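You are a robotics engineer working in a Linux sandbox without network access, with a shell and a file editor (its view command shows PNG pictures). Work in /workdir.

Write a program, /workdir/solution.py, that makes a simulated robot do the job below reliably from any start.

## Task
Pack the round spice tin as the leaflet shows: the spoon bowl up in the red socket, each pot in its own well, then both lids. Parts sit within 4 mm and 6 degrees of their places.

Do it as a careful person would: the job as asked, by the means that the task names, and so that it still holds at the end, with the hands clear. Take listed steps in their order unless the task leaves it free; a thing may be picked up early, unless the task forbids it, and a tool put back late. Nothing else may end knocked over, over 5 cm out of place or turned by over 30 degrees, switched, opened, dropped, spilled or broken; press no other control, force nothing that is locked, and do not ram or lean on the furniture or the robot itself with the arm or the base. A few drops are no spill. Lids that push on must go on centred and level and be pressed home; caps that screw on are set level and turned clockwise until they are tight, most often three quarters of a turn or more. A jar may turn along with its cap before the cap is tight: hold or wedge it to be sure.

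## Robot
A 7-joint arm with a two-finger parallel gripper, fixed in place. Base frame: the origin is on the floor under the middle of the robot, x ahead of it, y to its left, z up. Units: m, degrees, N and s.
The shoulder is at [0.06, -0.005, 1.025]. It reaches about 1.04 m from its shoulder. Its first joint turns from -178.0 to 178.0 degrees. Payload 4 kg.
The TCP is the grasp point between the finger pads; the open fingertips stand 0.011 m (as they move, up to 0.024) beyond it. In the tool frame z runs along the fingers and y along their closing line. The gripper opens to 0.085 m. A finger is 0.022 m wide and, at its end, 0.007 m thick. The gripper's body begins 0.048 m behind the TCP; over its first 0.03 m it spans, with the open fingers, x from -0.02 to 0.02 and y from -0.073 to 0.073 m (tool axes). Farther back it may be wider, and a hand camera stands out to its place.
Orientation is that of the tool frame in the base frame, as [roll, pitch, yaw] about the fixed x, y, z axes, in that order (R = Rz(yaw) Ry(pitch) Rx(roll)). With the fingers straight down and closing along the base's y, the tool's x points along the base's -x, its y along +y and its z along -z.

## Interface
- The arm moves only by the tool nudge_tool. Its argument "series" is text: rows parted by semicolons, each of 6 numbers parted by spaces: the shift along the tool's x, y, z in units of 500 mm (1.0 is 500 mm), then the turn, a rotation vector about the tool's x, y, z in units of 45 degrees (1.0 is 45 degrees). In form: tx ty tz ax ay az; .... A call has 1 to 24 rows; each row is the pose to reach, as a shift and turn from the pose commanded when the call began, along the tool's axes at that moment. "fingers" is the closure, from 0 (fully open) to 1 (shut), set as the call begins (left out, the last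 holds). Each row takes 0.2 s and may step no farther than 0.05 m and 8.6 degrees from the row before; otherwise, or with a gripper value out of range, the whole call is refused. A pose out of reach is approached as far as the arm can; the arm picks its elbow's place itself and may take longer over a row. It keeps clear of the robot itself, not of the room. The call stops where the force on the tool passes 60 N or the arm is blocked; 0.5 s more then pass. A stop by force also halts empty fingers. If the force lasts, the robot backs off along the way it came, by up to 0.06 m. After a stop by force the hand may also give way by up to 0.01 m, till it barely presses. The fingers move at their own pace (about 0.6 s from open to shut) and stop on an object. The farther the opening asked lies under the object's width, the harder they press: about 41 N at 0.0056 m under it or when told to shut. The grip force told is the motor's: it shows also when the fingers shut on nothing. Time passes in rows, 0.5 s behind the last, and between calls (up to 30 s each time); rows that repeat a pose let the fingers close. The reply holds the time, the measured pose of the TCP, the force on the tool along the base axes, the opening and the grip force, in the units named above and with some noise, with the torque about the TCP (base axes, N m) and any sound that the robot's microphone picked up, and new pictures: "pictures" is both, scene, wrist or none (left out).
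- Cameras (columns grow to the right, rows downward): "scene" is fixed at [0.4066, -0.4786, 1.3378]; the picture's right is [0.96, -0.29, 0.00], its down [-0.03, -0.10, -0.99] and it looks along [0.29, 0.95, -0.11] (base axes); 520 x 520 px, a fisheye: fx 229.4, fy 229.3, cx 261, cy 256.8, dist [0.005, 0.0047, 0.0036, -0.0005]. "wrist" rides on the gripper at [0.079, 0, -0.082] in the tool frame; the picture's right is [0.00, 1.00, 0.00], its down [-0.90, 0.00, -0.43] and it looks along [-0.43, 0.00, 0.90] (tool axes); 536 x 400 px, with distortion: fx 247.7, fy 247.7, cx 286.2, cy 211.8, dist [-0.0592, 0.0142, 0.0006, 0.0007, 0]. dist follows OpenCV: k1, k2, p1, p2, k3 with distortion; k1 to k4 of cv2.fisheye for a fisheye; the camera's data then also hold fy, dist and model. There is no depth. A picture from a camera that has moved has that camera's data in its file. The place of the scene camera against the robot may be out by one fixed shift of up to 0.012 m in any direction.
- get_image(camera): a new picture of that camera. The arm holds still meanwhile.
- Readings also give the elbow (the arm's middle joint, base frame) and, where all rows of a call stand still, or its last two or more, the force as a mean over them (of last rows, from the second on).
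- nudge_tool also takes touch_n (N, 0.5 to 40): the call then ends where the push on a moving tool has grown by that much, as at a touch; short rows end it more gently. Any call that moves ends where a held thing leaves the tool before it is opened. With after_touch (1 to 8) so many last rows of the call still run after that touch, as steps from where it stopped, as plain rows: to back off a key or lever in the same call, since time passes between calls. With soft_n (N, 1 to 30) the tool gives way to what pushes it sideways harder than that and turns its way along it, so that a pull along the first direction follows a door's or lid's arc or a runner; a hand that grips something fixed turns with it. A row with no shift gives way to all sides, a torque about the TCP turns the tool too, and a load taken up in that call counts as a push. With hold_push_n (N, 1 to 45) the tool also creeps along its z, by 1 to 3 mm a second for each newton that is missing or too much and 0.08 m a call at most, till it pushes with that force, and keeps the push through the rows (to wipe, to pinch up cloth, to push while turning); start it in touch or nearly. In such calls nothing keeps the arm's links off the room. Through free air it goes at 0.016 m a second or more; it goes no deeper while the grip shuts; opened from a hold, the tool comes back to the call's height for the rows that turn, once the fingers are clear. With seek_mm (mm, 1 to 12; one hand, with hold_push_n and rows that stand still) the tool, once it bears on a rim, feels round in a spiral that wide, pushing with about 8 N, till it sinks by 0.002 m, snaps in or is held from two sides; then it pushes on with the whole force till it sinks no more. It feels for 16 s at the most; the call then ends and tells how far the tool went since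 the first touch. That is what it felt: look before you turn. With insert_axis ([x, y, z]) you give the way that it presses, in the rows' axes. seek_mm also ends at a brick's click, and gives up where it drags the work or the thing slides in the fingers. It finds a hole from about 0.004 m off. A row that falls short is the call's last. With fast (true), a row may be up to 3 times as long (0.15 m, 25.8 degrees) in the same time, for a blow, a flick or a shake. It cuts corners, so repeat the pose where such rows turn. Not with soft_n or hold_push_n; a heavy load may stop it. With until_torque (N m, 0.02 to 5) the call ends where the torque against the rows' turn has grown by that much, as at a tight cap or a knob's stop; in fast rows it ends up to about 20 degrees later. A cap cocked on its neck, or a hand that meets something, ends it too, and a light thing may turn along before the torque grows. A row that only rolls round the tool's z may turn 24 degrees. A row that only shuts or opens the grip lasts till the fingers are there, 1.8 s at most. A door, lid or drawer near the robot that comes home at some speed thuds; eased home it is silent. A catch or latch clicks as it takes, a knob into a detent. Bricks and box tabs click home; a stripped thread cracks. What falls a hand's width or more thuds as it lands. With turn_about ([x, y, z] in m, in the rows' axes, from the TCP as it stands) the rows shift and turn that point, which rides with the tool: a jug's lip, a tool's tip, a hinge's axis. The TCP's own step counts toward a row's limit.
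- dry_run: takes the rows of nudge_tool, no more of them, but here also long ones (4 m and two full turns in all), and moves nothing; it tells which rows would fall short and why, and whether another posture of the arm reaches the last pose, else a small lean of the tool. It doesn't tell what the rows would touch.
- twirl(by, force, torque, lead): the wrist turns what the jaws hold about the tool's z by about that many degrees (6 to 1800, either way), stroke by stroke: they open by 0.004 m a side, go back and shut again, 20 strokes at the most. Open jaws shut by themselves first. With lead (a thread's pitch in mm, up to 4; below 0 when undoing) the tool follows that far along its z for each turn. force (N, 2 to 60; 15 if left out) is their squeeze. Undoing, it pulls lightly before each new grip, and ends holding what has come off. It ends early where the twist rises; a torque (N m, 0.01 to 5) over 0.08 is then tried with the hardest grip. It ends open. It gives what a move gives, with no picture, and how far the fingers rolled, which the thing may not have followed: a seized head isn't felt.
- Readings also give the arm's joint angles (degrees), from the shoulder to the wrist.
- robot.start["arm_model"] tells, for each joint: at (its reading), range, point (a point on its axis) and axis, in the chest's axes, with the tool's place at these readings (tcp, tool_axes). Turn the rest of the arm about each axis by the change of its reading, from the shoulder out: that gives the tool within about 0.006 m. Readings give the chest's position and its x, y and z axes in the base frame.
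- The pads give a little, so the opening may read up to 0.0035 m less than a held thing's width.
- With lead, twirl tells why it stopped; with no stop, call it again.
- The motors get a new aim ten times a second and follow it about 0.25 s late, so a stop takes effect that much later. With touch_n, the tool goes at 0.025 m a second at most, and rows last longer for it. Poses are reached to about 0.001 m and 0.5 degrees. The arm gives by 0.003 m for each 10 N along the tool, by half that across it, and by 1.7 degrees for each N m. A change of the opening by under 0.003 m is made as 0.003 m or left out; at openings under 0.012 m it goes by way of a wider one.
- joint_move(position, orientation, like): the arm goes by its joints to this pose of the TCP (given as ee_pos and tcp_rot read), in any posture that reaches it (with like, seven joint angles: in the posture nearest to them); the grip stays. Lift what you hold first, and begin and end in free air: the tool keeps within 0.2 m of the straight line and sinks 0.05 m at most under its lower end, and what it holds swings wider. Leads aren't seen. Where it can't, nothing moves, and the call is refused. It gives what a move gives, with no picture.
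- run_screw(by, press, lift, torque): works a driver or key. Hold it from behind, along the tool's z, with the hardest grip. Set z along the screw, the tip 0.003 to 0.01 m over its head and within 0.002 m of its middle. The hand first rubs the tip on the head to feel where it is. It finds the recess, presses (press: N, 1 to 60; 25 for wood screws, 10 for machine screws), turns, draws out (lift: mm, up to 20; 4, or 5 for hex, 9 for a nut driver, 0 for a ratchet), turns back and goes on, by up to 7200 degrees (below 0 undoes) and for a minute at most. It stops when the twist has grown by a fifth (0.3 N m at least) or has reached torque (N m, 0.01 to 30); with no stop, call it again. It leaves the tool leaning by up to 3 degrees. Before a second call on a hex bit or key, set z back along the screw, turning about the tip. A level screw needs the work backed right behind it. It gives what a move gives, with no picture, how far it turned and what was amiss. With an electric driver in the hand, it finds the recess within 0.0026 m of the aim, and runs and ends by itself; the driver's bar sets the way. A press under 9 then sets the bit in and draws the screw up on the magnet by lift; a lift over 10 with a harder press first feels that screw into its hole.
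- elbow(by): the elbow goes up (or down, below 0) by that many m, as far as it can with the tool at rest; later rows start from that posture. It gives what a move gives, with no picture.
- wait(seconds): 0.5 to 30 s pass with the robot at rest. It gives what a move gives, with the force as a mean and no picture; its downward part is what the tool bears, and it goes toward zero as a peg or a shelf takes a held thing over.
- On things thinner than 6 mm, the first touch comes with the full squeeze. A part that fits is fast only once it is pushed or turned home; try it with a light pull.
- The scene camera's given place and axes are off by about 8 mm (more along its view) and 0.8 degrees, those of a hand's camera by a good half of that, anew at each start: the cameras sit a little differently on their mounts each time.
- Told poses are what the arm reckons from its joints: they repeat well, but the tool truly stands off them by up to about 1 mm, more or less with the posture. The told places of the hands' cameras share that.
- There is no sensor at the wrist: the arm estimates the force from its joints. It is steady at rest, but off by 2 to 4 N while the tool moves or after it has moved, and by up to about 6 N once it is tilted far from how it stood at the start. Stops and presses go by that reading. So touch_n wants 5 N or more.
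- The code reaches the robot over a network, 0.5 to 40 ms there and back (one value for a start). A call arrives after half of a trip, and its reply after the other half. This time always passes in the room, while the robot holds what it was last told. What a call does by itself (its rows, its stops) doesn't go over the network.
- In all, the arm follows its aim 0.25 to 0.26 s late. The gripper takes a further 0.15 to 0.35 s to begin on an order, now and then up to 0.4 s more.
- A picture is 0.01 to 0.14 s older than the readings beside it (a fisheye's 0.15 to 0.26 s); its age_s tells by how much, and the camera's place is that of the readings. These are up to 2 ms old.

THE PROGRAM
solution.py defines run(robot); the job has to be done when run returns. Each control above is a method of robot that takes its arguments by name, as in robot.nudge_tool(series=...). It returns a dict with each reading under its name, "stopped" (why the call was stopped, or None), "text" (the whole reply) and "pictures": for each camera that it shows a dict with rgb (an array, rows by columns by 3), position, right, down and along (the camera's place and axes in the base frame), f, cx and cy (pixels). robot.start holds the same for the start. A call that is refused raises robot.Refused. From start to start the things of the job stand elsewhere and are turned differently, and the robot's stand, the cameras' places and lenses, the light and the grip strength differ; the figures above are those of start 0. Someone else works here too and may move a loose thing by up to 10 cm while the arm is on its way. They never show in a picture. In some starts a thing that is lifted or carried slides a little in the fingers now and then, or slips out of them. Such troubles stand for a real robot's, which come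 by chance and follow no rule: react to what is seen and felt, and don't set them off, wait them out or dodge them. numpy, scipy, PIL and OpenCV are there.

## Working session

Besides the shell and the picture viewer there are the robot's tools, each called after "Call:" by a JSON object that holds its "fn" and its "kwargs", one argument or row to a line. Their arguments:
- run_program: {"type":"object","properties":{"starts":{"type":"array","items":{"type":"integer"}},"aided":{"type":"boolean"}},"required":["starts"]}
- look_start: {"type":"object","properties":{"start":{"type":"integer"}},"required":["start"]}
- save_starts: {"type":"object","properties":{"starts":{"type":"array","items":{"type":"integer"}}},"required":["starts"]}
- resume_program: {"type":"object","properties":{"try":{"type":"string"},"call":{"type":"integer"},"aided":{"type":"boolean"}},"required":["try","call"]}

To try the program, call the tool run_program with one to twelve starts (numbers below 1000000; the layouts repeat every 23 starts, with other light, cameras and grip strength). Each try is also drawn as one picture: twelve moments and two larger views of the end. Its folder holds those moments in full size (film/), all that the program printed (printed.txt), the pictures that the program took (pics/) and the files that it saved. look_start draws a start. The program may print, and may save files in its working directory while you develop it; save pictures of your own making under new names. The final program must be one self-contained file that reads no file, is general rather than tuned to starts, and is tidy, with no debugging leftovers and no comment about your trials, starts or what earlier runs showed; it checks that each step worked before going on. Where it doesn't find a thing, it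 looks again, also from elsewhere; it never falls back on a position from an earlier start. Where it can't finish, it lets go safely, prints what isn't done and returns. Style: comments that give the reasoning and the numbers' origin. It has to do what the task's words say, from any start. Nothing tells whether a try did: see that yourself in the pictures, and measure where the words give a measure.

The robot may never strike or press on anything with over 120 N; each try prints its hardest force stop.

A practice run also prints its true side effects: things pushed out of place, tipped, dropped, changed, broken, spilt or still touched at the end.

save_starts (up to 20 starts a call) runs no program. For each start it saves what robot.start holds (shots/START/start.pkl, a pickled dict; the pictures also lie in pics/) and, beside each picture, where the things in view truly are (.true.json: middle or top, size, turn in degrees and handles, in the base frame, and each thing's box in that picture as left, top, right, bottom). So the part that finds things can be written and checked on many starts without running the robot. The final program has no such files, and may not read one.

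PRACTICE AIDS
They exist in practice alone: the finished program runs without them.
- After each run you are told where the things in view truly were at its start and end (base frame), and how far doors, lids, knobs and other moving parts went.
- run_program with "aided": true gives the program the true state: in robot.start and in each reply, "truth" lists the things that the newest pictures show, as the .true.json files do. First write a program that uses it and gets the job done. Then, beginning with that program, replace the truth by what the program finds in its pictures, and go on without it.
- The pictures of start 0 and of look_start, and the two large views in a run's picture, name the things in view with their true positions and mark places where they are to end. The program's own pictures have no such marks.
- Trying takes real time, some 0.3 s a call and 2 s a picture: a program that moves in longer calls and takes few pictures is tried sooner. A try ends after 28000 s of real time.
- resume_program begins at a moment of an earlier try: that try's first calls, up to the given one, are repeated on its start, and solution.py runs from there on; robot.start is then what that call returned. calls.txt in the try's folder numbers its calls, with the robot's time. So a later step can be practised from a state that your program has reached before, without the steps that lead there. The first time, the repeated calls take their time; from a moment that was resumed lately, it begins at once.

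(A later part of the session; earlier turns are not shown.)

```bash
cd /workdir && ls && wc -l src/* src_v1/* && cat mk.sh && cat src/a_base.py src/b_vision.py
```

```text
S.pkl
aided.py
ba.py
base.py
cal.py
col.py
core.py
dev.py
e1.py
ed.py
explore1.py
lay.pkl
lf.py
logs.py
m2.pkl
mk.sh
mont.py
mounts.pkl
pics
prof.py
rl.py
runs
shots
sm.py
solution.py
sp.py
src
src_v1
start0
sweep.py
sweep2.py
t1.py
t10.py
t11.py
t12.py
t13.py
t14.py
t15.py
t2.py
t3.py
t4.py
t5.py
t6.py
t7.py
t8.py
t9.py
v
x_spoon.py
   165 src/a_base.py
   260 src/b_vision.py
   104 src/c_things.py
   278 src/d_scene.py
    86 src/e_arm.py
   380 src/f_job.py
    62 src/z_debug.py
   160 src_v1/a_base.py
   233 src_v1/b_vision.py
    98 src_v1/c_things.py
   219 src_v1/d_scene.py
    84 src_v1/e_arm.py
   272 src_v1/f_job.py
    55 src_v1/z_debug.py
  2456 total
#!/bin/sh
cd /workdir; cat src/[a-f]_*.py > core.py
if [ "$1" = final ]; then cp core.py solution.py; else cat core.py src/z_debug.py $1 > solution.py; fi
python -c "import solution"; wc -l core.py
"""Packs the round spice tin as its leaflet shows: the spoon, the seven pots, then both lids.

All seeing is done with the hand camera. It first calibrates its own mount; things are then found
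by fitting their known outlines to the pictures' edges, and pots are told apart by colour. Each part
is looked at before the grasp, in the hand and in its place, and is lowered by touch. A step that
fails is repeated from a new look.

Lengths are in m and angles in degrees. The parts' sizes were measured in calibrated close-ups.
"""
import copy
import itertools
from collections import Counter, namedtuple

import cv2
import numpy as np
from scipy.optimize import least_squares, linear_sum_assignment
from scipy.spatial.transform import Rotation

UP = np.array([0.0, 0.0, 1.0])


class Trouble(Exception):
    """A step did not work out."""


# ---------------------------------------------------------------------------------------- geometry

def wrap(angle):
    return (angle + 180) % 360 - 180


def unit(angle):
    """Level unit vector(s) at that angle from x."""
    a = np.radians(angle)
    return np.stack([np.cos(a), np.sin(a), np.zeros_like(a)], -1)


def bearing(v):
    return np.degrees(np.arctan2(v[1], v[0]))


def level(v):
    """Length of the level part."""
    return np.linalg.norm(np.asarray(v)[..., :2], axis=-1)


def turn(axes, angles):
    return Rotation.from_euler(axes, angles, degrees=True).as_matrix()


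def rotvec(matrix):
    return Rotation.from_matrix(matrix).as_rotvec(degrees=True)


def spin(vector):
    return Rotation.from_rotvec(vector, degrees=True).as_matrix()


class Pose(namedtuple('Pose', 'at axes')):
    """A point and three axes (the matrix's columns)."""

    def __call__(self, points):
        return self.at + np.asarray(points) @ self.axes.T

    def __matmul__(self, other):
        return Pose(self(other.at), self.axes @ other.axes)

    def inverse(self):
        return Pose(-self.axes.T @ self.at, self.axes.T)

    def shifted(self, by):
        return Pose(self.at + by, self.axes)

    def at_height(self, z):
        return Pose(np.r_[self.at[:2], z], self.axes)

    @property
    def tilt(self):
        return np.degrees(np.arccos(np.clip(self.axes[2, 2], -1, 1)))


def upright(at, yaw=0.0):
    return Pose(np.array(at, float), turn('z', yaw))


# ----------------------------------------------------------------------------------- the arm's build

SHOULDER = np.array([0.06, -0.005, 1.025])
UPPER_ARM, FOREARM, WRIST_TO_TCP = 0.4208, 0.3143, 0.3095       # from the robot's arm model
CAMERA = np.array([0.077, 0.0, -0.082])                         # in the tool frame; for aiming only
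CAMERA_TILT = 25.4                                              # toward the fingers
OPEN = 0.085
RELEASE = 0.007                                                 # added to the opening to let go


def attitude(side, lean):
    """Tool axes with the camera toward `side` and the fingers tipped that way by `lean`."""
    return turn('z', side) @ turn('y', -lean) @ np.diag([1.0, -1.0, -1.0])


def heading(tool):
    """The `side` of a tool pose, read from its closing line."""
    return bearing(tool.axes[:, 1]) + 90


def leaning(tool):
    """The `lean` of a tool pose."""
    return np.degrees(np.arctan2(tool.axes[2, 0], -tool.axes[2, 2]))


def azimuth(point):
    return bearing(point - SHOULDER)


def twist(tool):
    """The heading against the arm's plane, which is about the last joint's angle."""
    return wrap(heading(tool) - azimuth(tool.at))


def reachable(tool):
    """Whether the arm gets there elbow up, not quite stretched and with the wrist bent under 110.

    The upper arm has to lean forward: when it stands upright, the shoulder may flip over.
    """
    wrist = tool.at - WRIST_TO_TCP * tool.axes[:, 2] - SHOULDER
    far = np.linalg.norm(wrist)
    if not 0.3 < far < UPPER_ARM + FOREARM - 0.013:
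        return False
    out = wrist / far
    along = (UPPER_ARM ** 2 - FOREARM ** 2 + far ** 2) / (2 * far)
    elbow = along * out + np.sqrt(UPPER_ARM ** 2 - along ** 2) * (UP - out * out[2]) / level(out)
    return (elbow @ unit(bearing(wrist)) > UPPER_ARM * np.sin(np.radians(5))
            and (wrist - elbow) @ tool.axes[:, 2] > FOREARM * np.cos(np.radians(110)))


def nearest(tool, allowed):
    """That pose, drawn in toward the robot or pushed out as little as it takes to be allowed."""
    out = unit(azimuth(tool.at))
    others = (tool.shifted(sign * far * out) for far in np.arange(0, 0.2, 0.005) for sign in (-1, 1))
    return next(filter(allowed, others), tool)


def fingertip(gap):
    """How far the tips stand beyond the TCP: 11 mm when open, more as their 57 mm links swing in."""
    return 0.011 + np.sqrt(0.0571 ** 2 - (0.0376 - (OPEN - gap) / 2) ** 2) - 0.0437


def finger_pieces(gap):
    """The fingers at this opening as convex pieces, each as its corners in the tool frame."""
    y, z = gap / 2, fingertip(gap)
    pieces = [(0.0110, [(y, z), (y + 0.007, z), (y + 0.009, z - 0.038), (y, z - 0.038)]),
              (0.0140, [(y + 0.008, z - 0.030), (y + 0.031, z - 0.046), (y + 0.031, z - 0.056),
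                        (y + 0.003, z - 0.050)]),
              (0.0195, [(y + 0.002, z - 0.040), (y + 0.015, z - 0.040), (0.024, -0.078), (0.006, -0.078)]),
              (0.0140, [(y + 0.018, z - 0.047), (y + 0.031, z - 0.047), (0.073, -0.072), (0.04, -0.09)])]
    return [np.array([(x, sign * py, pz) for py, pz in profile for x in (-half, half)])
            for half, profile in pieces for sign in (1, -1)]


def hand_points(gap):
    """Points all over the fingers, the wrist and the camera, for keeping clear of things."""
    fingers = [np.linspace(c, np.roll(c, 2, 0), 8).reshape(-1, 3) for c in finger_pieces(gap)]
    wrist = [0.045 * unit(np.arange(0.0, 360, 20)) + z * UP for z in np.arange(-0.075, -0.3, -0.02)]
    camera = CAMERA + list(itertools.product((-0.02, 0, 0.02), (-0.03, 0, 0.03), (-0.03, -0.01, 0.01)))
    return np.concatenate(fingers + wrist + [camera])


# ------------------------------------------------------------------------------------------ seeing

BOARD_COLOUR = np.array([0.33, 0.44, 0.57])      # as parts of the white pot's red, green and blue


def edge_field(image, seen):
    """Per pixel: the edge's direction as a doubled-angle vector, about 1 long at a clean edge; and `seen`.

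    Each edge is weighed against its surroundings and the picture's own grain, so that the faint
    outline of the clear lid counts like a glaring one, whatever the light.
    """
    image = cv2.GaussianBlur(image.astype(np.float32), (0, 0), 0.9)
    gx, gy = np.atleast_3d(cv2.Scharr(image, -1, 1, 0), cv2.Scharr(image, -1, 0, 1))
    xx, yy, xy = (gx * gx).sum(2), (gy * gy).sum(2), (gx * gy).sum(2)
    power = xx + yy
    grain = np.percentile(power[seen], 30) if seen.any() else 1.0
    weight = seen / (0.5 * power + 1.5 * cv2.GaussianBlur(power, (0, 0), 2.5) + 6 * grain + 1e-3)
    return np.dstack([(xx - yy) * weight, 2 * xy * weight, seen]).astype(np.float32)


def tool_pose(reply):
    return Pose(np.array(reply['ee_pos']), turn('xyz', reply['tcp_rot']))


class View:
    """A picture of the hand camera. `mount` is the camera's true pose as seen from its told one."""

    def __init__(self, reply, mount, white=None):
        pic = reply['pictures']['wrist']
        self.image = np.ascontiguousarray(pic['rgb'], np.uint8)
        self.lens = np.array([[pic['f'], 0, pic['cx']], [0, pic.get('fy', pic['f']), pic['cy']], [0, 0, 1.0]])
        self.dist = np.array(pic.get('dist', np.zeros(5)), float)
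        u, _, vt = np.linalg.svd(np.c_[pic['right'], pic['down'], pic['along']])    # the axes come rounded
        self.camera = Pose(np.array(pic['position']), u @ vt) @ mount
        self.tool = tool_pose(reply)
        self.fields = {}
        self.seen = np.zeros(self.image.shape[:2], bool)
        self.seen[4:-4, 4:-4] = True
        for corners in finger_pieces(reply['finger_gap']):
            self.seen &= ~self.covered(self.tool(corners))
        self.white = self.find_white(white)

    def covered(self, points):
        """The pixels within the hull of these points, and 2 more all round."""
        cover = np.zeros(self.seen.shape, np.uint8)
        cv2.fillConvexPoly(cover, cv2.convexHull(np.round(self.project(points)).astype(np.int32)), 1)
        return cv2.dilate(cover, np.ones((5, 5), np.uint8)) > 0

    def find_white(self, known):
        """What white looks like in this light, judged by the board: the bluest thing about."""
        pixels = (cv2.blur(self.image, (5, 5))[self.seen] + 1.0) / BOARD_COLOUR
        blue = np.log(pixels[:, 2] / pixels[:, 0])
        if known is None:       # a look over the table, of which the board fills a tenth
            return np.median(pixels[blue > np.percentile(blue, 94) - 0.12], 0)
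        board = np.abs(blue - np.log(known[2] / known[0])) < 0.08        # only the exposure changes
        return known * (np.median(pixels[board, 1]) / known[1] if board.mean() > 0.05 else 1)

    def variant(self, image=None, seen=None):
        other = copy.copy(self)
        other.image = self.image if image is None else image
        other.seen = self.seen if seen is None else self.seen & seen
        other.fields = {}
        return other

    def brass(self):
        """The picture as green less blue, in which the spoon stands out of the grey tin and red socket."""
        return self.variant(image=(self.image @ ([0, 100, -100] / self.white)).astype(np.float32))

    def project(self, points):
        q = (points - self.camera.at) @ self.camera.axes
        z = np.maximum(q[..., 2], 0.005)
        x, y = q[..., 0] / z, q[..., 1] / z
        r2 = np.minimum(x * x + y * y, 4.0)     # the lens model holds only inside the picture
        k1, k2, p1, p2, k3 = self.dist
        g = 1 + r2 * (k1 + r2 * (k2 + r2 * k3))
        u = x * g + 2 * p1 * x * y + p2 * (r2 + 2 * x * x)
        v = y * g + 2 * p2 * x * y + p1 * (r2 + 2 * y * y)
        return np.stack([u * self.lens[0, 0] + self.lens[0, 2], v * self.lens[1, 1] + self.lens[1, 2]], -1)

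    def rays(self, pixels):
        """Unit rays through these pixels, in the camera's axes."""
        flat = cv2.undistortPointsIter(np.asarray(pixels, float).reshape(-1, 1, 2), self.lens, self.dist,
                                       None, None, (cv2.TERM_CRITERIA_COUNT, 20, 0))[:, 0]
        rays = np.c_[flat, np.ones(len(flat))]
        return rays / np.linalg.norm(rays, axis=1, keepdims=True)

    def sample(self, points):
        """The picture's values at a two-dimensional array of points, and which of those are seen."""
        pixels = self.project(points).astype(np.float32)
        return (cv2.remap(self.image, pixels, None, cv2.INTER_LINEAR),
                cv2.remap(self.seen.astype(np.uint8), pixels, None, cv2.INTER_NEAREST) > 0)

    def field(self, blur):
        if blur not in self.fields:
            self.fields[blur] = (cv2.GaussianBlur(self.field(0), (0, 0), blur) if blur
                                 else edge_field(self.image, self.seen))
        return self.fields[blur]


def calibrate(views):
    """How the camera truly sits on its mount, which is told only to about 10 mm and 1 degree.

    With the right mount, the rays to a speck of the room from any two arm poses meet. Also gives
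    the number of ray pairs that then meet within half a pixel.
    """
    sift = cv2.SIFT_create(nfeatures=1500, contrastThreshold=0.015)
    specks = []
    for view in views:
        grey = cv2.cvtColor(view.image, cv2.COLOR_RGB2GRAY)
        grey = cv2.convertScaleAbs(grey, alpha=200 / max(np.percentile(grey, 98), 1))
        keys, marks = sift.detectAndCompute(grey, view.seen.astype(np.uint8))
        if len(keys) > 10:
            # OpenCV's SIFT doubles the picture first, which shifts its points by a quarter pixel.
            specks.append((view.camera, view.rays(np.array([k.pt for k in keys]) - 0.25), marks))
    pairs = []
    for (one, rays, marks), (other, other_rays, other_marks) in itertools.combinations(specks, 2):
        match = np.array([(m.queryIdx, m.trainIdx) for m, n in cv2.BFMatcher().knnMatch(marks, other_marks, k=2)
                          if m.distance < 0.65 * n.distance])
        if len(match) >= 8 and np.linalg.norm(one.at - other.at) > 0.03:
            pairs.append((one, rays[match[:, 0]], other, other_rays[match[:, 1]]))

    def misses(x):
        mount = Pose(x[:3] / 1000, spin(x[3:] / 10))     # mm and tenths of a degree
        out = [x / 100]                                  # keeps a poorly shown figure near zero
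        for one, rays, other, other_rays in pairs:
            one, other = one @ mount, other @ mount
            a, b = rays @ one.axes.T, other_rays @ other.axes.T
            na, nb = np.cross(other.at - one.at, a), np.cross(other.at - one.at, b)
            out.append(views[0].lens[0, 0] * (na * b).sum(1) / np.sqrt((na ** 2 + nb ** 2).sum(1)))
        return np.concatenate(out)

    x = np.zeros(6)
    for pixels in (3, 1, 0.4):
        x = least_squares(misses, x, loss='cauchy', f_scale=pixels).x
    return Pose(x[:3] / 1000, spin(x[3:] / 10)), int((np.abs(misses(x)[6:]) < 0.5).sum())


# An outline is a list of pieces. A piece takes the eye's place in the thing's own frame and gives
# points on the edges seen from there, with their directions.

def ring(radius, z, drop=0.0, count=48, centre=(0.0, 0.0)):
    """A circle about the thing's z; on the side facing the eye it shows `drop` lower (a cylinder)."""
    normals = unit(np.arange(count) * 360.0 / count)
    points = np.r_[centre[:2], z] + radius * normals

    def piece(eye):
        facing = ((eye - points) * normals).sum(1) > 0
        return points - np.outer(facing * drop, UP), np.cross(UP, normals)
    return piece


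def line(start, end, count):
    points, way = np.linspace(start, end, count), np.subtract(end, start)
    return lambda eye: (points, np.tile(way / np.linalg.norm(way), (count, 1)))


def cylinder(radius, low, high, count):
    """A cylinder about the thing's z, seen from the side: its flanks and what shows of its ends."""
    normals = unit(np.arange(2 * count) * 180.0 / count)

    def piece(eye):
        grazed = unit(bearing(eye) + np.degrees(np.arccos(min(radius / level(eye), 1))) * np.array([1, -1]))
        points = [radius * grazed + z * UP for z in np.linspace(low, high, count)]
        ways = [np.tile(UP, (2 * count, 1))]
        for z, open_end in ((low, eye[2] < low), (high, eye[2] > high)):
            shown = normals[(normals @ eye > radius) | open_end]
            points.append(radius * shown + z * UP)
            ways.append(np.cross(UP, shown))
        return np.concatenate(points), np.concatenate(ways)
    return piece


def trace(outline, eye):
    return [np.concatenate(part) for part in zip(*(piece(eye) for piece in outline))]


def support(views, outline, pose, changes=np.zeros((1, 6)), blur=0):
    """How well the pictures' edges follow the outline: 0 by chance, 0.5 to 0.8 for the real thing.

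    One figure for each change of the pose (a shift and a turn, in the pose's own axes).
    """
    places, axes = pose(changes[:, :3])[:, None], (pose.axes @ spin(changes[:, 3:])).transpose(0, 2, 1)
    total = seen = size = 0
    for view in views:
        points, ways = trace(outline, pose.inverse()(view.camera.at))
        points = places + points @ axes
        pixels = view.project(points)
        du, dv = np.moveaxis(view.project(points + 1e-4 * ways @ axes) - pixels, -1, 0)
        field = cv2.remap(view.field(blur), pixels.astype(np.float32), None, cv2.INTER_LINEAR)
        along = (field[..., 0] * (dv * dv - du * du) - field[..., 1] * 2 * du * dv) / (du * du + dv * dv + 1e-12)
        total, seen, size = total + along.sum(1), seen + field[..., 2].sum(1), size + points.shape[1]
    # A pose gains nothing by hiding: at least a quarter of the outline counts as seen.
    return total / np.maximum(seen, size / 4)


def fit(views, outline, pose, shift, turning=(0, 0, 0), pivot=0.0, blurs=(2, 2, 1, 1, 1, 0, 0, 0, 0)):
    """The pose near this one that the edges support best, and that support.

    `shift` and `turning` tell how far off it may be along and about its own axes; it turns about a
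    point `pivot` over its origin. Poses are drawn round it; the best tenth is kept and drawn round
    again, on ever sharper edges.
    """
    rng = np.random.default_rng(0)
    scale = np.diag(np.r_[np.broadcast_to(shift, 3), turning])
    free = scale.diagonal() > 0
    scale[3:, :3] = np.cross(pivot * UP, np.radians(scale[3:, 3:]))
    mean, cover = np.zeros(6), np.eye(6)
    for blur in blurs:
        draws = rng.multivariate_normal(mean, cover, 240) * free
        # Straying costs a little, or a chance edge would settle what one picture hardly shows.
        scores = support(views, outline, pose, draws @ scale, blur) - 0.004 * (draws ** 2).sum(1)
        best = draws[np.argsort(-scores)[:24]]
        cover = 0.75 * (best - mean).T @ (best - mean) / len(best) + 0.1 * cover
        mean = best.mean(0)
    pose = pose @ Pose((mean @ scale)[:3], spin((mean @ scale)[3:]))
    return pose, float(support(views, outline, pose)[0])


def scan(views, outline, z, area, count, turns=(np.eye(3),), eye=UP):
    """The `count` likeliest poses with their origin at height z; `area` is two opposite corners.

    The outline is flattened onto that height as it looks from `eye`, given from its origin.
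    """
    def flatten(points):
        return (eye + (points - eye) * eye[2] / (eye[2] - points[:, 2:]))[:, :2]

    step = 0.0015
    shapes = [[part @ axes.T for part in trace(outline, axes.T @ eye)] for axes in turns]
    shapes = [(flatten(points), (flatten(points + 1e-4 * ways) - flatten(points)).T) for points, ways in shapes]
    half = int(max(level(points).max() for points, _ in shapes) / step) + 2
    xs, ys = (np.arange(low - half * step, high + half * step, step) for low, high in zip(*area))
    grid = np.stack(np.meshgrid(xs, ys, [z], indexing='ij'), -1)[:, :, 0]
    field = cv2.GaussianBlur(sum(edge_field(*view.sample(grid)) for view in views), (0, 0), 0.8)
    scores = []
    for points, ways in shapes:
        doubled = 2 * np.radians(bearing(ways))
        kernel = np.zeros((2 * half + 1, 2 * half + 1, 3), np.float32)
        np.add.at(kernel, tuple(np.round(points.T / step).astype(int) + half),
                  np.c_[np.cos(doubled), -np.sin(doubled), np.ones(len(points))])
        a, b, seen = (cv2.filter2D(field[..., k], -1, kernel[..., k])[half:-half, half:-half] for k in range(3))
        scores.append((a + b) / np.maximum(seen, len(points) * max(0.6, len(views) / 4)))
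    best = np.max(scores, 0)
    peaks = np.argwhere((best == cv2.dilate(best, np.ones((13, 13), np.uint8))) & (best > 0.1))
    peaks = peaks[np.argsort(-best[tuple(peaks.T)])[:count]]
    return [Pose(grid[i + half, j + half], turns[np.argmax([s[i, j] for s in scores])]) for i, j in peaks]


def colour(views, points):
    """Red less green and green less blue, as parts of the three's sum; and that sum's logarithm.

    Taken from the darker half of the samples, since the lamp's glare can whiten most of a lid.
    """
    samples = np.concatenate([values[seen] / view.white for view in views
                              for values, seen in [view.sample(points[None])]])
    if len(samples) < len(points) / 4:
        return np.full(3, 9.0)
    r, g, b = np.median(samples[np.argsort(samples.sum(1))[:len(samples) // 2 + 1]], 0) + 0.02
    return np.array([(r - g) / (r + g + b), (g - b) / (r + g + b), np.log(r + g + b)])
```

```bash
cd /workdir && cat src/c_things.py src/d_scene.py
```

```text
# -------------------------------------------------------------------------------------- the things

BOARD_HEIGHT = 0.789        # a first guess only: the height of the tin's rim settles it
BOARD_THICKNESS = 0.009
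WORK_AREA = (0.38, -0.55), (0.92, 0.85)      # the part of the table that the arm can serve

# The leaflet's steps in order, and each pot's well: its angle from the red socket, anticlockwise
# from above (None: the middle one).
WELLS = {'red': 150, 'yellow': -150, 'white': None, 'brown': 90, 'green': -90, 'orange': 30, 'black': -30}
STEPS = ['spoon', *WELLS, 'clear lid', 'steel lid']

# As `colour` gives them.
COLOURS = {'red': (0.37, 0.03, 0.2), 'yellow': (0.11, 0.26, 0.55), 'white': (-0.01, 0.0, 1.1),
           'brown': (0.10, 0.08, 0.1), 'green': (-0.10, 0.18, 0.35), 'orange': (0.28, 0.15, 0.45),
           'black': (0.0, -0.02, -0.3), 'rest': (0.08, 0.11, 0.35)}

# The tin's frame: the origin in the middle of its rim, x toward the socket.
TIN_HEIGHT = 0.0857
TIN_FLOOR = 0.004 - TIN_HEIGHT
SOCKET_MOUTH = np.array([0.078, 0.0, 0.029 - TIN_HEIGHT])
RIM = [ring(0.0928, 0, count=64), ring(0.096, 0, count=64)]
# The spoon's handle has 3.3 mm of play in the socket. Its bowl weighs it outward, so it stands
# upright only against the socket's outer side.
SPOON_SPOT = np.array([SOCKET_MOUTH[0] + 0.0016, 0.0, 0.0])


def well(name):
    return np.zeros(3) if WELLS[name] is None else 0.061 * unit(WELLS[name])


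def tin_inside(packed):
    """The edges that tell how the tin is turned: its empty wells and the lids of the packed pots."""
    return [ring(0.0248, TIN_FLOOR + POT.foot, 0.0058, 32, well(name)) if name in packed
            else ring(0.030, TIN_FLOOR + 0.0105, 0, 32, well(name)) for name in WELLS if WELLS[name] is not None]


def spoon_bowl(eye):
    c, s, _ = unit(np.arange(-60.0, 241, 12.5)).T
    ways = np.c_[0 * c, -0.008 * s, 0.011 * c]
    return np.c_[0 * c - 0.0015, 0.008 * c, 0.011 * s], ways / np.linalg.norm(ways, axis=1, keepdims=True)


def spoon_handle(length, count):
    """The handle's flanks down to `length` under the bowl's middle; it widens from 4.4 to 6.6 mm."""
    depth = np.linspace(0.013, length, count)

    def piece(eye):
        across = np.cross(UP, eye) / level(eye)
        half = np.hypot(np.interp(depth, (0.012, 0.047), (0.0022, 0.0033)) * across[1], 0.0017 * across[0])
        middle, flank = np.outer(-depth, UP), np.outer(half, across)
        return np.r_[middle + flank, middle - flank], np.tile(UP, (2 * count, 1))
    return piece


# outline: what shows of it as it stands; held: what shows of it in the hand; foot: how far its
# origin lies over its underside; knob: how far over its origin the knob begins; width: the knob's;
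# radius: its own; seat: its origin's height over the tin's rim when in place; entry: how far over
# that it begins to go in; slack: how far short of its seat it may be let go, to drop in by itself.
Kind = namedtuple('Kind', 'outline held foot knob width radius seat entry slack')

POT_TOP = [ring(0.0248, 0, 0.0058), ring(0.0072, 0.016, 0.016, 16)]         # origin: middle of its lid
POT = Kind(POT_TOP, POT_TOP + [ring(0.0245, -0.0345)], foot=0.0383, knob=0.0, width=0.0148, radius=0.0255,
           seat=TIN_FLOOR + 0.0383, entry=0.012, slack=0.005)
CLEAR_TOP = [ring(0.0922, 0, 0.002, 64), ring(0.008, 0.013, 0, 24)]
CLEAR_LID = Kind(CLEAR_TOP, CLEAR_TOP, foot=0.002, knob=0.001, width=0.016, radius=0.092,
                 seat=0.066 - TIN_HEIGHT, entry=0.022, slack=0.004)
STEEL_TOP = [ring(0.097, 0, 0.002, 64), ring(0.0875, 0, 0, 32), ring(0.012, 0.0235, 0.019, 24)]
STEEL_LID = Kind(STEEL_TOP, STEEL_TOP, foot=0.0105, knob=0.0055, width=0.0237, radius=0.097,
                 seat=0.0885 - TIN_HEIGHT, entry=0.008, slack=0.006)
# The spoon's origin is the middle of its bowl, with x toward the back of the bowl. It has no
# knob, so it is held by the bowl's edges.
SPOON = Kind([spoon_bowl, spoon_handle(0.025, 8)],
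             [spoon_bowl, spoon_handle(0.045, 14), line((0.0012, -0.002, -0.047), (0.0012, 0.002, -0.047), 10)],
             foot=0.047, knob=-0.006, width=0.016, radius=0.009, seat=TIN_FLOOR + 0.047, entry=0.025, slack=0.004)
KINDS = {'spoon': SPOON, **{name: POT for name in WELLS}, 'clear lid': CLEAR_LID, 'steel lid': STEEL_LID}

# A pot or the spoon that has fallen over lies with its x up and its z toward any side.
LYING = [turn('zyz', (180, 90, side)) for side in range(0, 360, 10)]
LYING_POT = [cylinder(0.0245, -0.037, -0.0058, 12), cylinder(0.0248, -0.0058, 0, 6), cylinder(0.0072, 0.002, 0.016, 6)]

# The spoon's rest is a 40 mm square block, 22 mm high; the spoon's tip stands 4 mm over its foot.
REST_HEIGHT = 0.022
REST = [line(0.02 * unit(a) + 0.018 * unit(a + 90), 0.02 * unit(a) - 0.018 * unit(a + 90), 12)
        for a in (0.0, 90.0, 180.0, 270.0)]

# The leaflet is an A3 sheet that leans back by 29 degrees; the origin is the middle of its foot.
LEAFLET_HALF = 0.211
LEAFLET_SLOPE = turn('y', 29) @ UP
LEAFLET = [line((0, -0.2, 0), (0, 0.2, 0), 16)] + [
    line((0, y, 0) + 0.01 * LEAFLET_SLOPE, (0, y, 0) + 0.2 * LEAFLET_SLOPE, 16) for y in (-LEAFLET_HALF, LEAFLET_HALF)]

FACE = np.concatenate([r * unit(np.arange(0.0, 360, 15)) for r in (0.012, 0.016, 0.019)])   # beside a knob


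def colour_miss(measured, name):
    """How far a colour lies from the named thing's, in units of the scatter between pictures.

    Glare and shade pale a colour by up to 40 % but leave its hue.
    """
    hue, bright = np.array(COLOURS[name][:2]), COLOURS[name][2]
    strength = np.clip(measured[:2] @ hue / (hue @ hue), 0.6, 1.25)
    return float(np.hypot(np.linalg.norm(measured[:2] - strength * hue) / 0.02, (measured[2] - bright) / 0.3))


def grip_pose(kind, side, lean):
    """The tool that holds a thing, in the thing's frame."""
    axes, sin, cos = attitude(side, lean), abs(np.sin(np.radians(lean))), np.cos(np.radians(lean))
    if kind is SPOON:
        # Off the pads' middle, which keeps the knuckles from the tin's wall; and over all the bowl's
        # length, unless the spoon lies flat and only the fingertips can get beside it.
        depth = 0.0045 if abs(lean) > 50 else 0.0105
        return Pose(-axes @ (-0.0055, 0, fingertip(kind.width) - depth), axes)
    # The knob passes through the pads' last 24 mm, and the fingers stay 2 mm off the lid under it.
    middle = (kind.knob + 0.002 + 0.011 * sin + max(0.012 * cos, -kind.radius * cos)) * UP
    return Pose(middle - (fingertip(kind.width) - 0.012) * axes[:, 2], axes)


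def square(centre, half):
    return centre[:2] - half, centre[:2] + half


def best_of(found):
    """The (pose, support) pair with the most support."""
    return max(found, key=lambda pair: pair[1], default=(None, 0))


def cheapest(plans):
    """The (tool pose, cost) pair with the least cost."""
    return min(plans, key=lambda plan: plan[1])


class Scene:
    """Where things are, as last seen, and which hand poses that allows."""

    def __init__(self):
        self.board = BOARD_HEIGHT
        self.tin = self.leaflet = None
        self.poses = {}         # the spoon, pots and lids, wherever they are
        self.homes = {}         # where each stood before the hand touched it; only these may have fallen
        self.packed = []

    # ------------------------------------------------------------------------------- finding things

    def find_tin(self, views, area):
        """Searches for the rim; the tin's turn stays as it was."""
        pose, score = best_of(fit(views, RIM, pose, (0.002, 0.002, 0.003))
                              for pose in scan(views, RIM, self.board + TIN_HEIGHT, area, 2))
        if score < 0.4:
            return False
        self.tin = Pose(pose.at, self.tin.axes if self.tin else np.eye(3))
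        return True

    def follow_tin(self, view, height=0.001):
        """Refines the tin's place; False if it is no longer there."""
        pose, score = fit([view], RIM, self.tin, (0.001, 0.001, height), blurs=(1, 1, 0, 0, 0, 0))
        if score < 0.45 or level(pose.at - self.tin.at) > 0.004:
            return False
        self.tin = pose.at_height(self.tin.at[2])
        return True

    def orient_tin(self, view):
        """The wells give the tin's turn but for sixths of a circle; the red socket settles those."""
        inside = tin_inside(self.packed)
        turns = np.outer(np.arange(-30, 30, 1.5), (0, 0, 0, 0, 0, 1))
        tin = self.tin @ upright((0, 0, 0), turns[np.argmax(support([view], inside, self.tin, turns, 1)), 5])
        if not self.homes:      # later on the socket may be hidden, and the turn is known
            sixths = [tin @ upright((0, 0, 0), 60 * k) for k in range(6)]
            red = np.array([colour([view], pose(SOCKET_MOUTH + 0.3 * FACE))[0] for pose in sixths])
            red[red > 1] = 0        # hidden
            if red.max() < np.sort(red)[-2] + 0.05:
                return False
            tin = sixths[np.argmax(red)]
        turned, score = fit([view], inside, tin, 0.0005, (0, 0, 1), blurs=(1, 0, 0, 0, 0))
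        self.tin = Pose(self.tin.at, turned.axes)
        return score > 0.2

    def find_leaflet(self, views):
        """It stands behind the tin, along the board; the hand has to keep off it."""
        foot = upright((0, 0, self.board - BOARD_THICKNESS))
        places = np.array([(x, y, 0, 0, 0, 0) for x in np.arange(0.6, 0.95, 0.005)
                           for y in np.arange(-0.4, 0.8, 0.007)])
        scores = np.concatenate([support(views, LEAFLET, foot, part, 2) for part in np.array_split(places, 8)])
        foot = foot.shifted(places[np.argmax(scores), :3])
        self.leaflet = fit(views, LEAFLET, foot, (0.003, 0.003, 0), (0, 0, 1))[0]

    def stands(self, pose, foot, raised=0.008):
        """Whether a thing with its origin there is on the table, the board or something that much higher."""
        return -BOARD_THICKNESS - 0.006 < pose.at[2] - foot - self.board < raised

    def inside(self, pose):
        return level(pose.at - self.tin.at) < 0.096

    def candidates(self, views, name, area, count):
        """Standing things of that kind, with their support. Once handled, it may be askew or on the tin."""
        kind, handled = KINDS[name], name in self.homes
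        heights = [self.board + kind.foot - (BOARD_THICKNESS / 2 if kind is POT else 0)]
        heights += [self.tin.at[2] + kind.seat + over for over in (0, kind.entry) if handled]
        found = [fit(views, kind.outline, pose, (0.002, 0.002, 0.004), (3 * handled, 3 * handled, 0))
                 for z in heights for pose in scan(views, kind.outline[:1], z, area, count)]
        return sorted(((pose, score) for pose, score in found
                       if score > 0.27 and self.stands(pose, kind.foot, 0.1 if handled else 0.008)),
                      key=lambda pair: -pair[1])

    def find_pots(self, views, name, area):
        """Gives each colour to one of the pots in sight, so that all fit best."""
        found = [(pose, score) for pose, score in self.candidates(views, name, area, 14)
                 if not self.inside(pose) or support(views, POT_TOP[1:], pose)[0] > 0.35]    # wells have no knob
        found = [f for k, f in enumerate(found) if all(level(f[0].at - g[0].at) > 0.03 for g in found[:k])]
        shades = [colour(views, pose(FACE)) for pose, _ in found]
        # In units of the colours' scatter, a poor outline costs up to 3 and leaving a colour out 4.5.
        doubts = [10 * max(0.57 - score, 0) for _, score in found]
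        cost = [[colour_miss(shade, pot) + doubt for shade, doubt in zip(shades, doubts)] + [4.5] * len(WELLS)
                for pot in WELLS]
        return {pot: found[k][0] for pot, k in zip(WELLS, linear_sum_assignment(cost)[1]) if k < len(found)}

    def find_lid(self, views, name, area):
        """Plates and saucers are round too, so the knob has to show as well."""
        pose, score = best_of((pose, score + support(views, KINDS[name].outline[-1:], pose)[0])
                              for pose, score in self.candidates(views, name, area, 3))
        return {name: pose} if score > 0.75 else {}

    def find_spoon(self, views, name, area):
        """From above the spoon is a mere sliver, so it is looked for in its wooden rest."""
        turns = [turn('z', angle) for angle in range(-40, 50, 10)]
        found = [fit(views, REST, pose, 0.002, (0, 0, 4))
                 for pose in scan(views, REST, self.board + REST_HEIGHT, area, 4, turns)]
        rest, score = best_of((pose, score) for pose, score in found if self.stands(pose, REST_HEIGHT)
                              and colour_miss(colour(views, pose(0.85 * FACE)), 'rest') < 2.5)
        return {name: rest.at_height(self.board + 0.004 + SPOON.foot)} if score > 0.4 else {}

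    def fit_fallen(self, views, name, pose, rise):
        """The spoon may lie across something, so its slope is less sure than a pot's."""
        if name == 'spoon':
            return fit([view.brass() for view in views], SPOON.held, pose, (2 * rise, 0.002, 0.002), (4, 8, 0), -0.02)
        return fit(views, LYING_POT, pose, (rise, 0.002, 0.002), (4, 3, 0))

    def find_fallen(self, views, name, area):
        """A lying thing looks different from each side, so the area is searched in tiles of 9 cm."""
        outline, z = (SPOON.held, self.board + 0.002) if name == 'spoon' else (LYING_POT, self.board + 0.021)
        found = []
        for x, y in itertools.product(*(np.arange(low + 0.04, high, 0.09) for low, high in zip(*area))):
            tile = np.array([x, y, z])
            view = min(views, key=lambda view: level(view.camera.at - tile))
            view = view.brass() if name == 'spoon' else view
            found += [self.fit_fallen(views, name, pose, 0.004)
                      for pose in scan([view], outline, z, square(tile, 0.045), 2, LYING, view.camera.at - tile)]
        pose, score = best_of(found)
        return {name: pose} if score > 0.36 else {}

    def find(self, views, name, area):
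        """Searches the area for that thing; notes it and any other pots that turn up."""
        kind = KINDS[name]
        finder = self.find_pots if kind is POT else self.find_spoon if kind is SPOON else self.find_lid
        found = finder(views, name, area)
        if name in self.homes and (kind is SPOON or kind is POT and name not in found):
            found.update(self.find_fallen(views, name, area))
        self.poses.update({other: pose for other, pose in found.items() if other not in self.packed})
        return name in found

    def confirm(self, views, name):
        """Refines a thing's pose from close by; False if the newest view doesn't show it there."""
        kind, known, handled = KINDS[name], self.poses[name], name in self.homes
        outline, least = kind.outline, 0.3 if kind is SPOON else 0.38
        if known.tilt > 50:
            pose, _ = self.fit_fallen(views, name, known, 0.002)
            outline, least = SPOON.held if kind is SPOON else LYING_POT, 0.3
        elif kind is SPOON:     # at first it is square to its rest; if it slid back in, it may face anywhere
            pose, _ = best_of(fit(views, outline, known @ upright((0, 0, 0), yaw), (0.0015, 0.0015, 0),
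                                  (0, 0, 10 if handled else 2)) for yaw in (range(-75, 90, 25) if handled else [0]))
        else:
            pose, _ = fit(views, outline, known, (0.001, 0.001, 0.002), (handled, handled, 0))
        newest = views[-1].brass() if kind is SPOON and known.tilt > 50 else views[-1]
        if support([newest], outline, pose)[0] < least or level(pose.at - known.at) > 0.005:
            return False
        self.poses[name] = pose
        return True

    def goal(self, name):
        """The thing's place in the tin; the spoon's hollow faces the wall, as on the leaflet."""
        at = SPOON_SPOT if name == 'spoon' else well(name) if name in WELLS else np.zeros(3)
        return self.tin @ upright(at + KINDS[name].seat * UP, 180)

    def seated(self, view, name):
        """Whether the view shows a pot or lid in its place. One picture tells height and tilt only for a lid."""
        goal, is_lid = self.goal(name), name not in WELLS
        pose, score = fit([view], KINDS[name].outline, goal, (0.0015, 0.0015, 0.002 * is_lid), (is_lid, is_lid, 0))
        return score > 0.3 and np.linalg.norm(pose.at - goal.at) < 0.0035 and pose.tilt < 3

    # ------------------------------------------------------------------------------ choosing poses

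    def off_leaflet(self, points):
        q = self.leaflet.inverse()(points)
        front = q @ np.cross(LEAFLET_SLOPE, (0, 1, 0))
        return np.hypot(np.maximum(front, 0), np.maximum(np.abs(q[:, 1]) - LEAFLET_HALF, 0)).min()

    def room(self, tool, hand, name):
        """How far the hand's points stay from everything but the named thing."""
        points = tool(hand)

        def off(centre, inner, outer, top):
            r = level(points - centre)
            return np.hypot(np.maximum(np.maximum(inner - r, r - outer), 0), np.maximum(points[:, 2] - top, 0)).min()

        rim = self.tin.at
        if self.inside(tool):       # there is a ledge, 22 mm down, for the clear lid
            gaps = [off(rim, 0.0928, 0.13, rim[2]), off(rim, 0.089, 0.13, rim[2] - 0.022)]
        else:
            gaps = [off(rim, 0, 0.096, rim[2])]
        for other in {*self.poses, *self.packed} - {name}:
            kind, at = KINDS[other], (self.goal(other) if other in self.packed else self.poses[other]).at
            gaps += [off(at, 0, kind.radius, at[2] + kind.knob), off(at, 0, kind.width / 2, at[2] + kind.knob + 0.02)]
        return min(*gaps, self.off_leaflet(points))

    def aloft(self, tool, name=None, grip=None):
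        """That pose raised until the hand and what it holds pass well over the tin's rim."""
        hanging = tool.at[2] - tool(hand_points(0.02))[:, 2].min()
        if name:
            hanging = max(hanging, tool.at[2] - (tool @ grip.inverse()).at[2] + KINDS[name].foot)
        return tool.at_height(max(tool.at[2], self.tin.at[2] + hanging + 0.022))

    def strain(self, tool, hand, name, grip, least):
        """A cost for working in that pose, which rises as room or reach get tight."""
        if abs(twist(tool)) > 170 or not reachable(tool):
            return np.inf
        high = self.aloft(tool, name, grip)
        room, drawn_in = self.room(tool, hand, name), level(nearest(high, reachable).at - high.at)
        if room < least or drawn_in > 0.025:
            return np.inf
        return 2000 * max(0.008 - room, 0) + 1500 * drawn_in + abs(twist(tool)) / 15

    def plan_placing(self, name, grip, goal, sides=range(0, 360, 15), least=0.0001):
        """The cheapest tool pose that puts the held thing at the goal, and its cost."""
        hand = hand_points(KINDS[name].width + RELEASE)
        if name == 'spoon':
            # Pushed onto the socket's floor it would swivel, so it is let go over it, as high as the
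            # knuckles need. The socket is 25 mm deep and guides it from there.
            for drop in np.arange(0.0015, 0.014, 0.001):
                tool = (goal @ grip).shifted(drop * UP)
                cost = self.strain(tool, hand, name, grip, least) + 8000 * drop
                if cost < np.inf:
                    break
            return tool, cost
        tools = [goal @ upright((0, 0, 0), side - heading(goal @ grip)) @ grip for side in sides]    # it is round
        return cheapest((tool, self.strain(tool, hand, name, grip, least)) for tool in tools)

    def grips(self, name):
        """Ways to hold a thing, each with what it costs later on."""
        kind, pose = KINDS[name], self.poses[name]
        if pose.tilt > 50:
            # A fallen thing is taken from above, best with the camera toward its top. The spoon is
            # too flat for fingers at unequal heights; a pot is righted more easily from its knob's side.
            leans, rolls = ((90, 80, 100, 70), [0]) if kind is SPOON else ((60, 75, 90, 105), (0, -15, 15, -30, 30))
            for lean, roll in itertools.product(leans, rolls):
                cost = abs(lean - leans[0]) / 3 + abs(roll)
                yield grip_pose(kind, 180 + roll, lean), cost
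                if lean <= 90:
                    yield grip_pose(kind, roll, -lean), cost + 15
            return
        # A thing stays upright only if the hand leans the same at both ends, and far places need a lean.
        ahead = azimuth(pose.at) - bearing(pose.axes[:, 0])
        for lean in range(-20, 50, 5):
            # Only a leaning camera sees the tin past the steel lid's edge.
            cost = abs(lean - (25 if kind is STEEL_LID else 0)) + 10 * (lean < 0)
            cost += self.plan_placing(name, grip_pose(kind, 0, lean), self.goal(name), least=0.0007)[1]
            for side in (0, 180) if kind is SPOON else ahead + np.arange(0, 360, 15):
                yield grip_pose(kind, side, lean), cost + 40 * (kind is SPOON and side == 180)

    def plan_grasp(self, name):
        """The grip and opening that suit both the thing's present place and its goal."""
        best = np.inf, None, None
        for grip, later in sorted(self.grips(name), key=lambda pair: pair[1]):
            for spare in (0.022, 0.012, RELEASE) if later < best[0] else ():
                gap = KINDS[name].width + spare
                cost = self.strain(self.poses[name] @ grip, hand_points(gap), name, grip, 0.0005)
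                cost += later + 800 * (0.022 - spare)
                if cost < best[0]:
                    best = cost, grip, gap
        if best[1] is None:
            raise Trouble('there is no room or reach for the hand')
        return best[1:]
```

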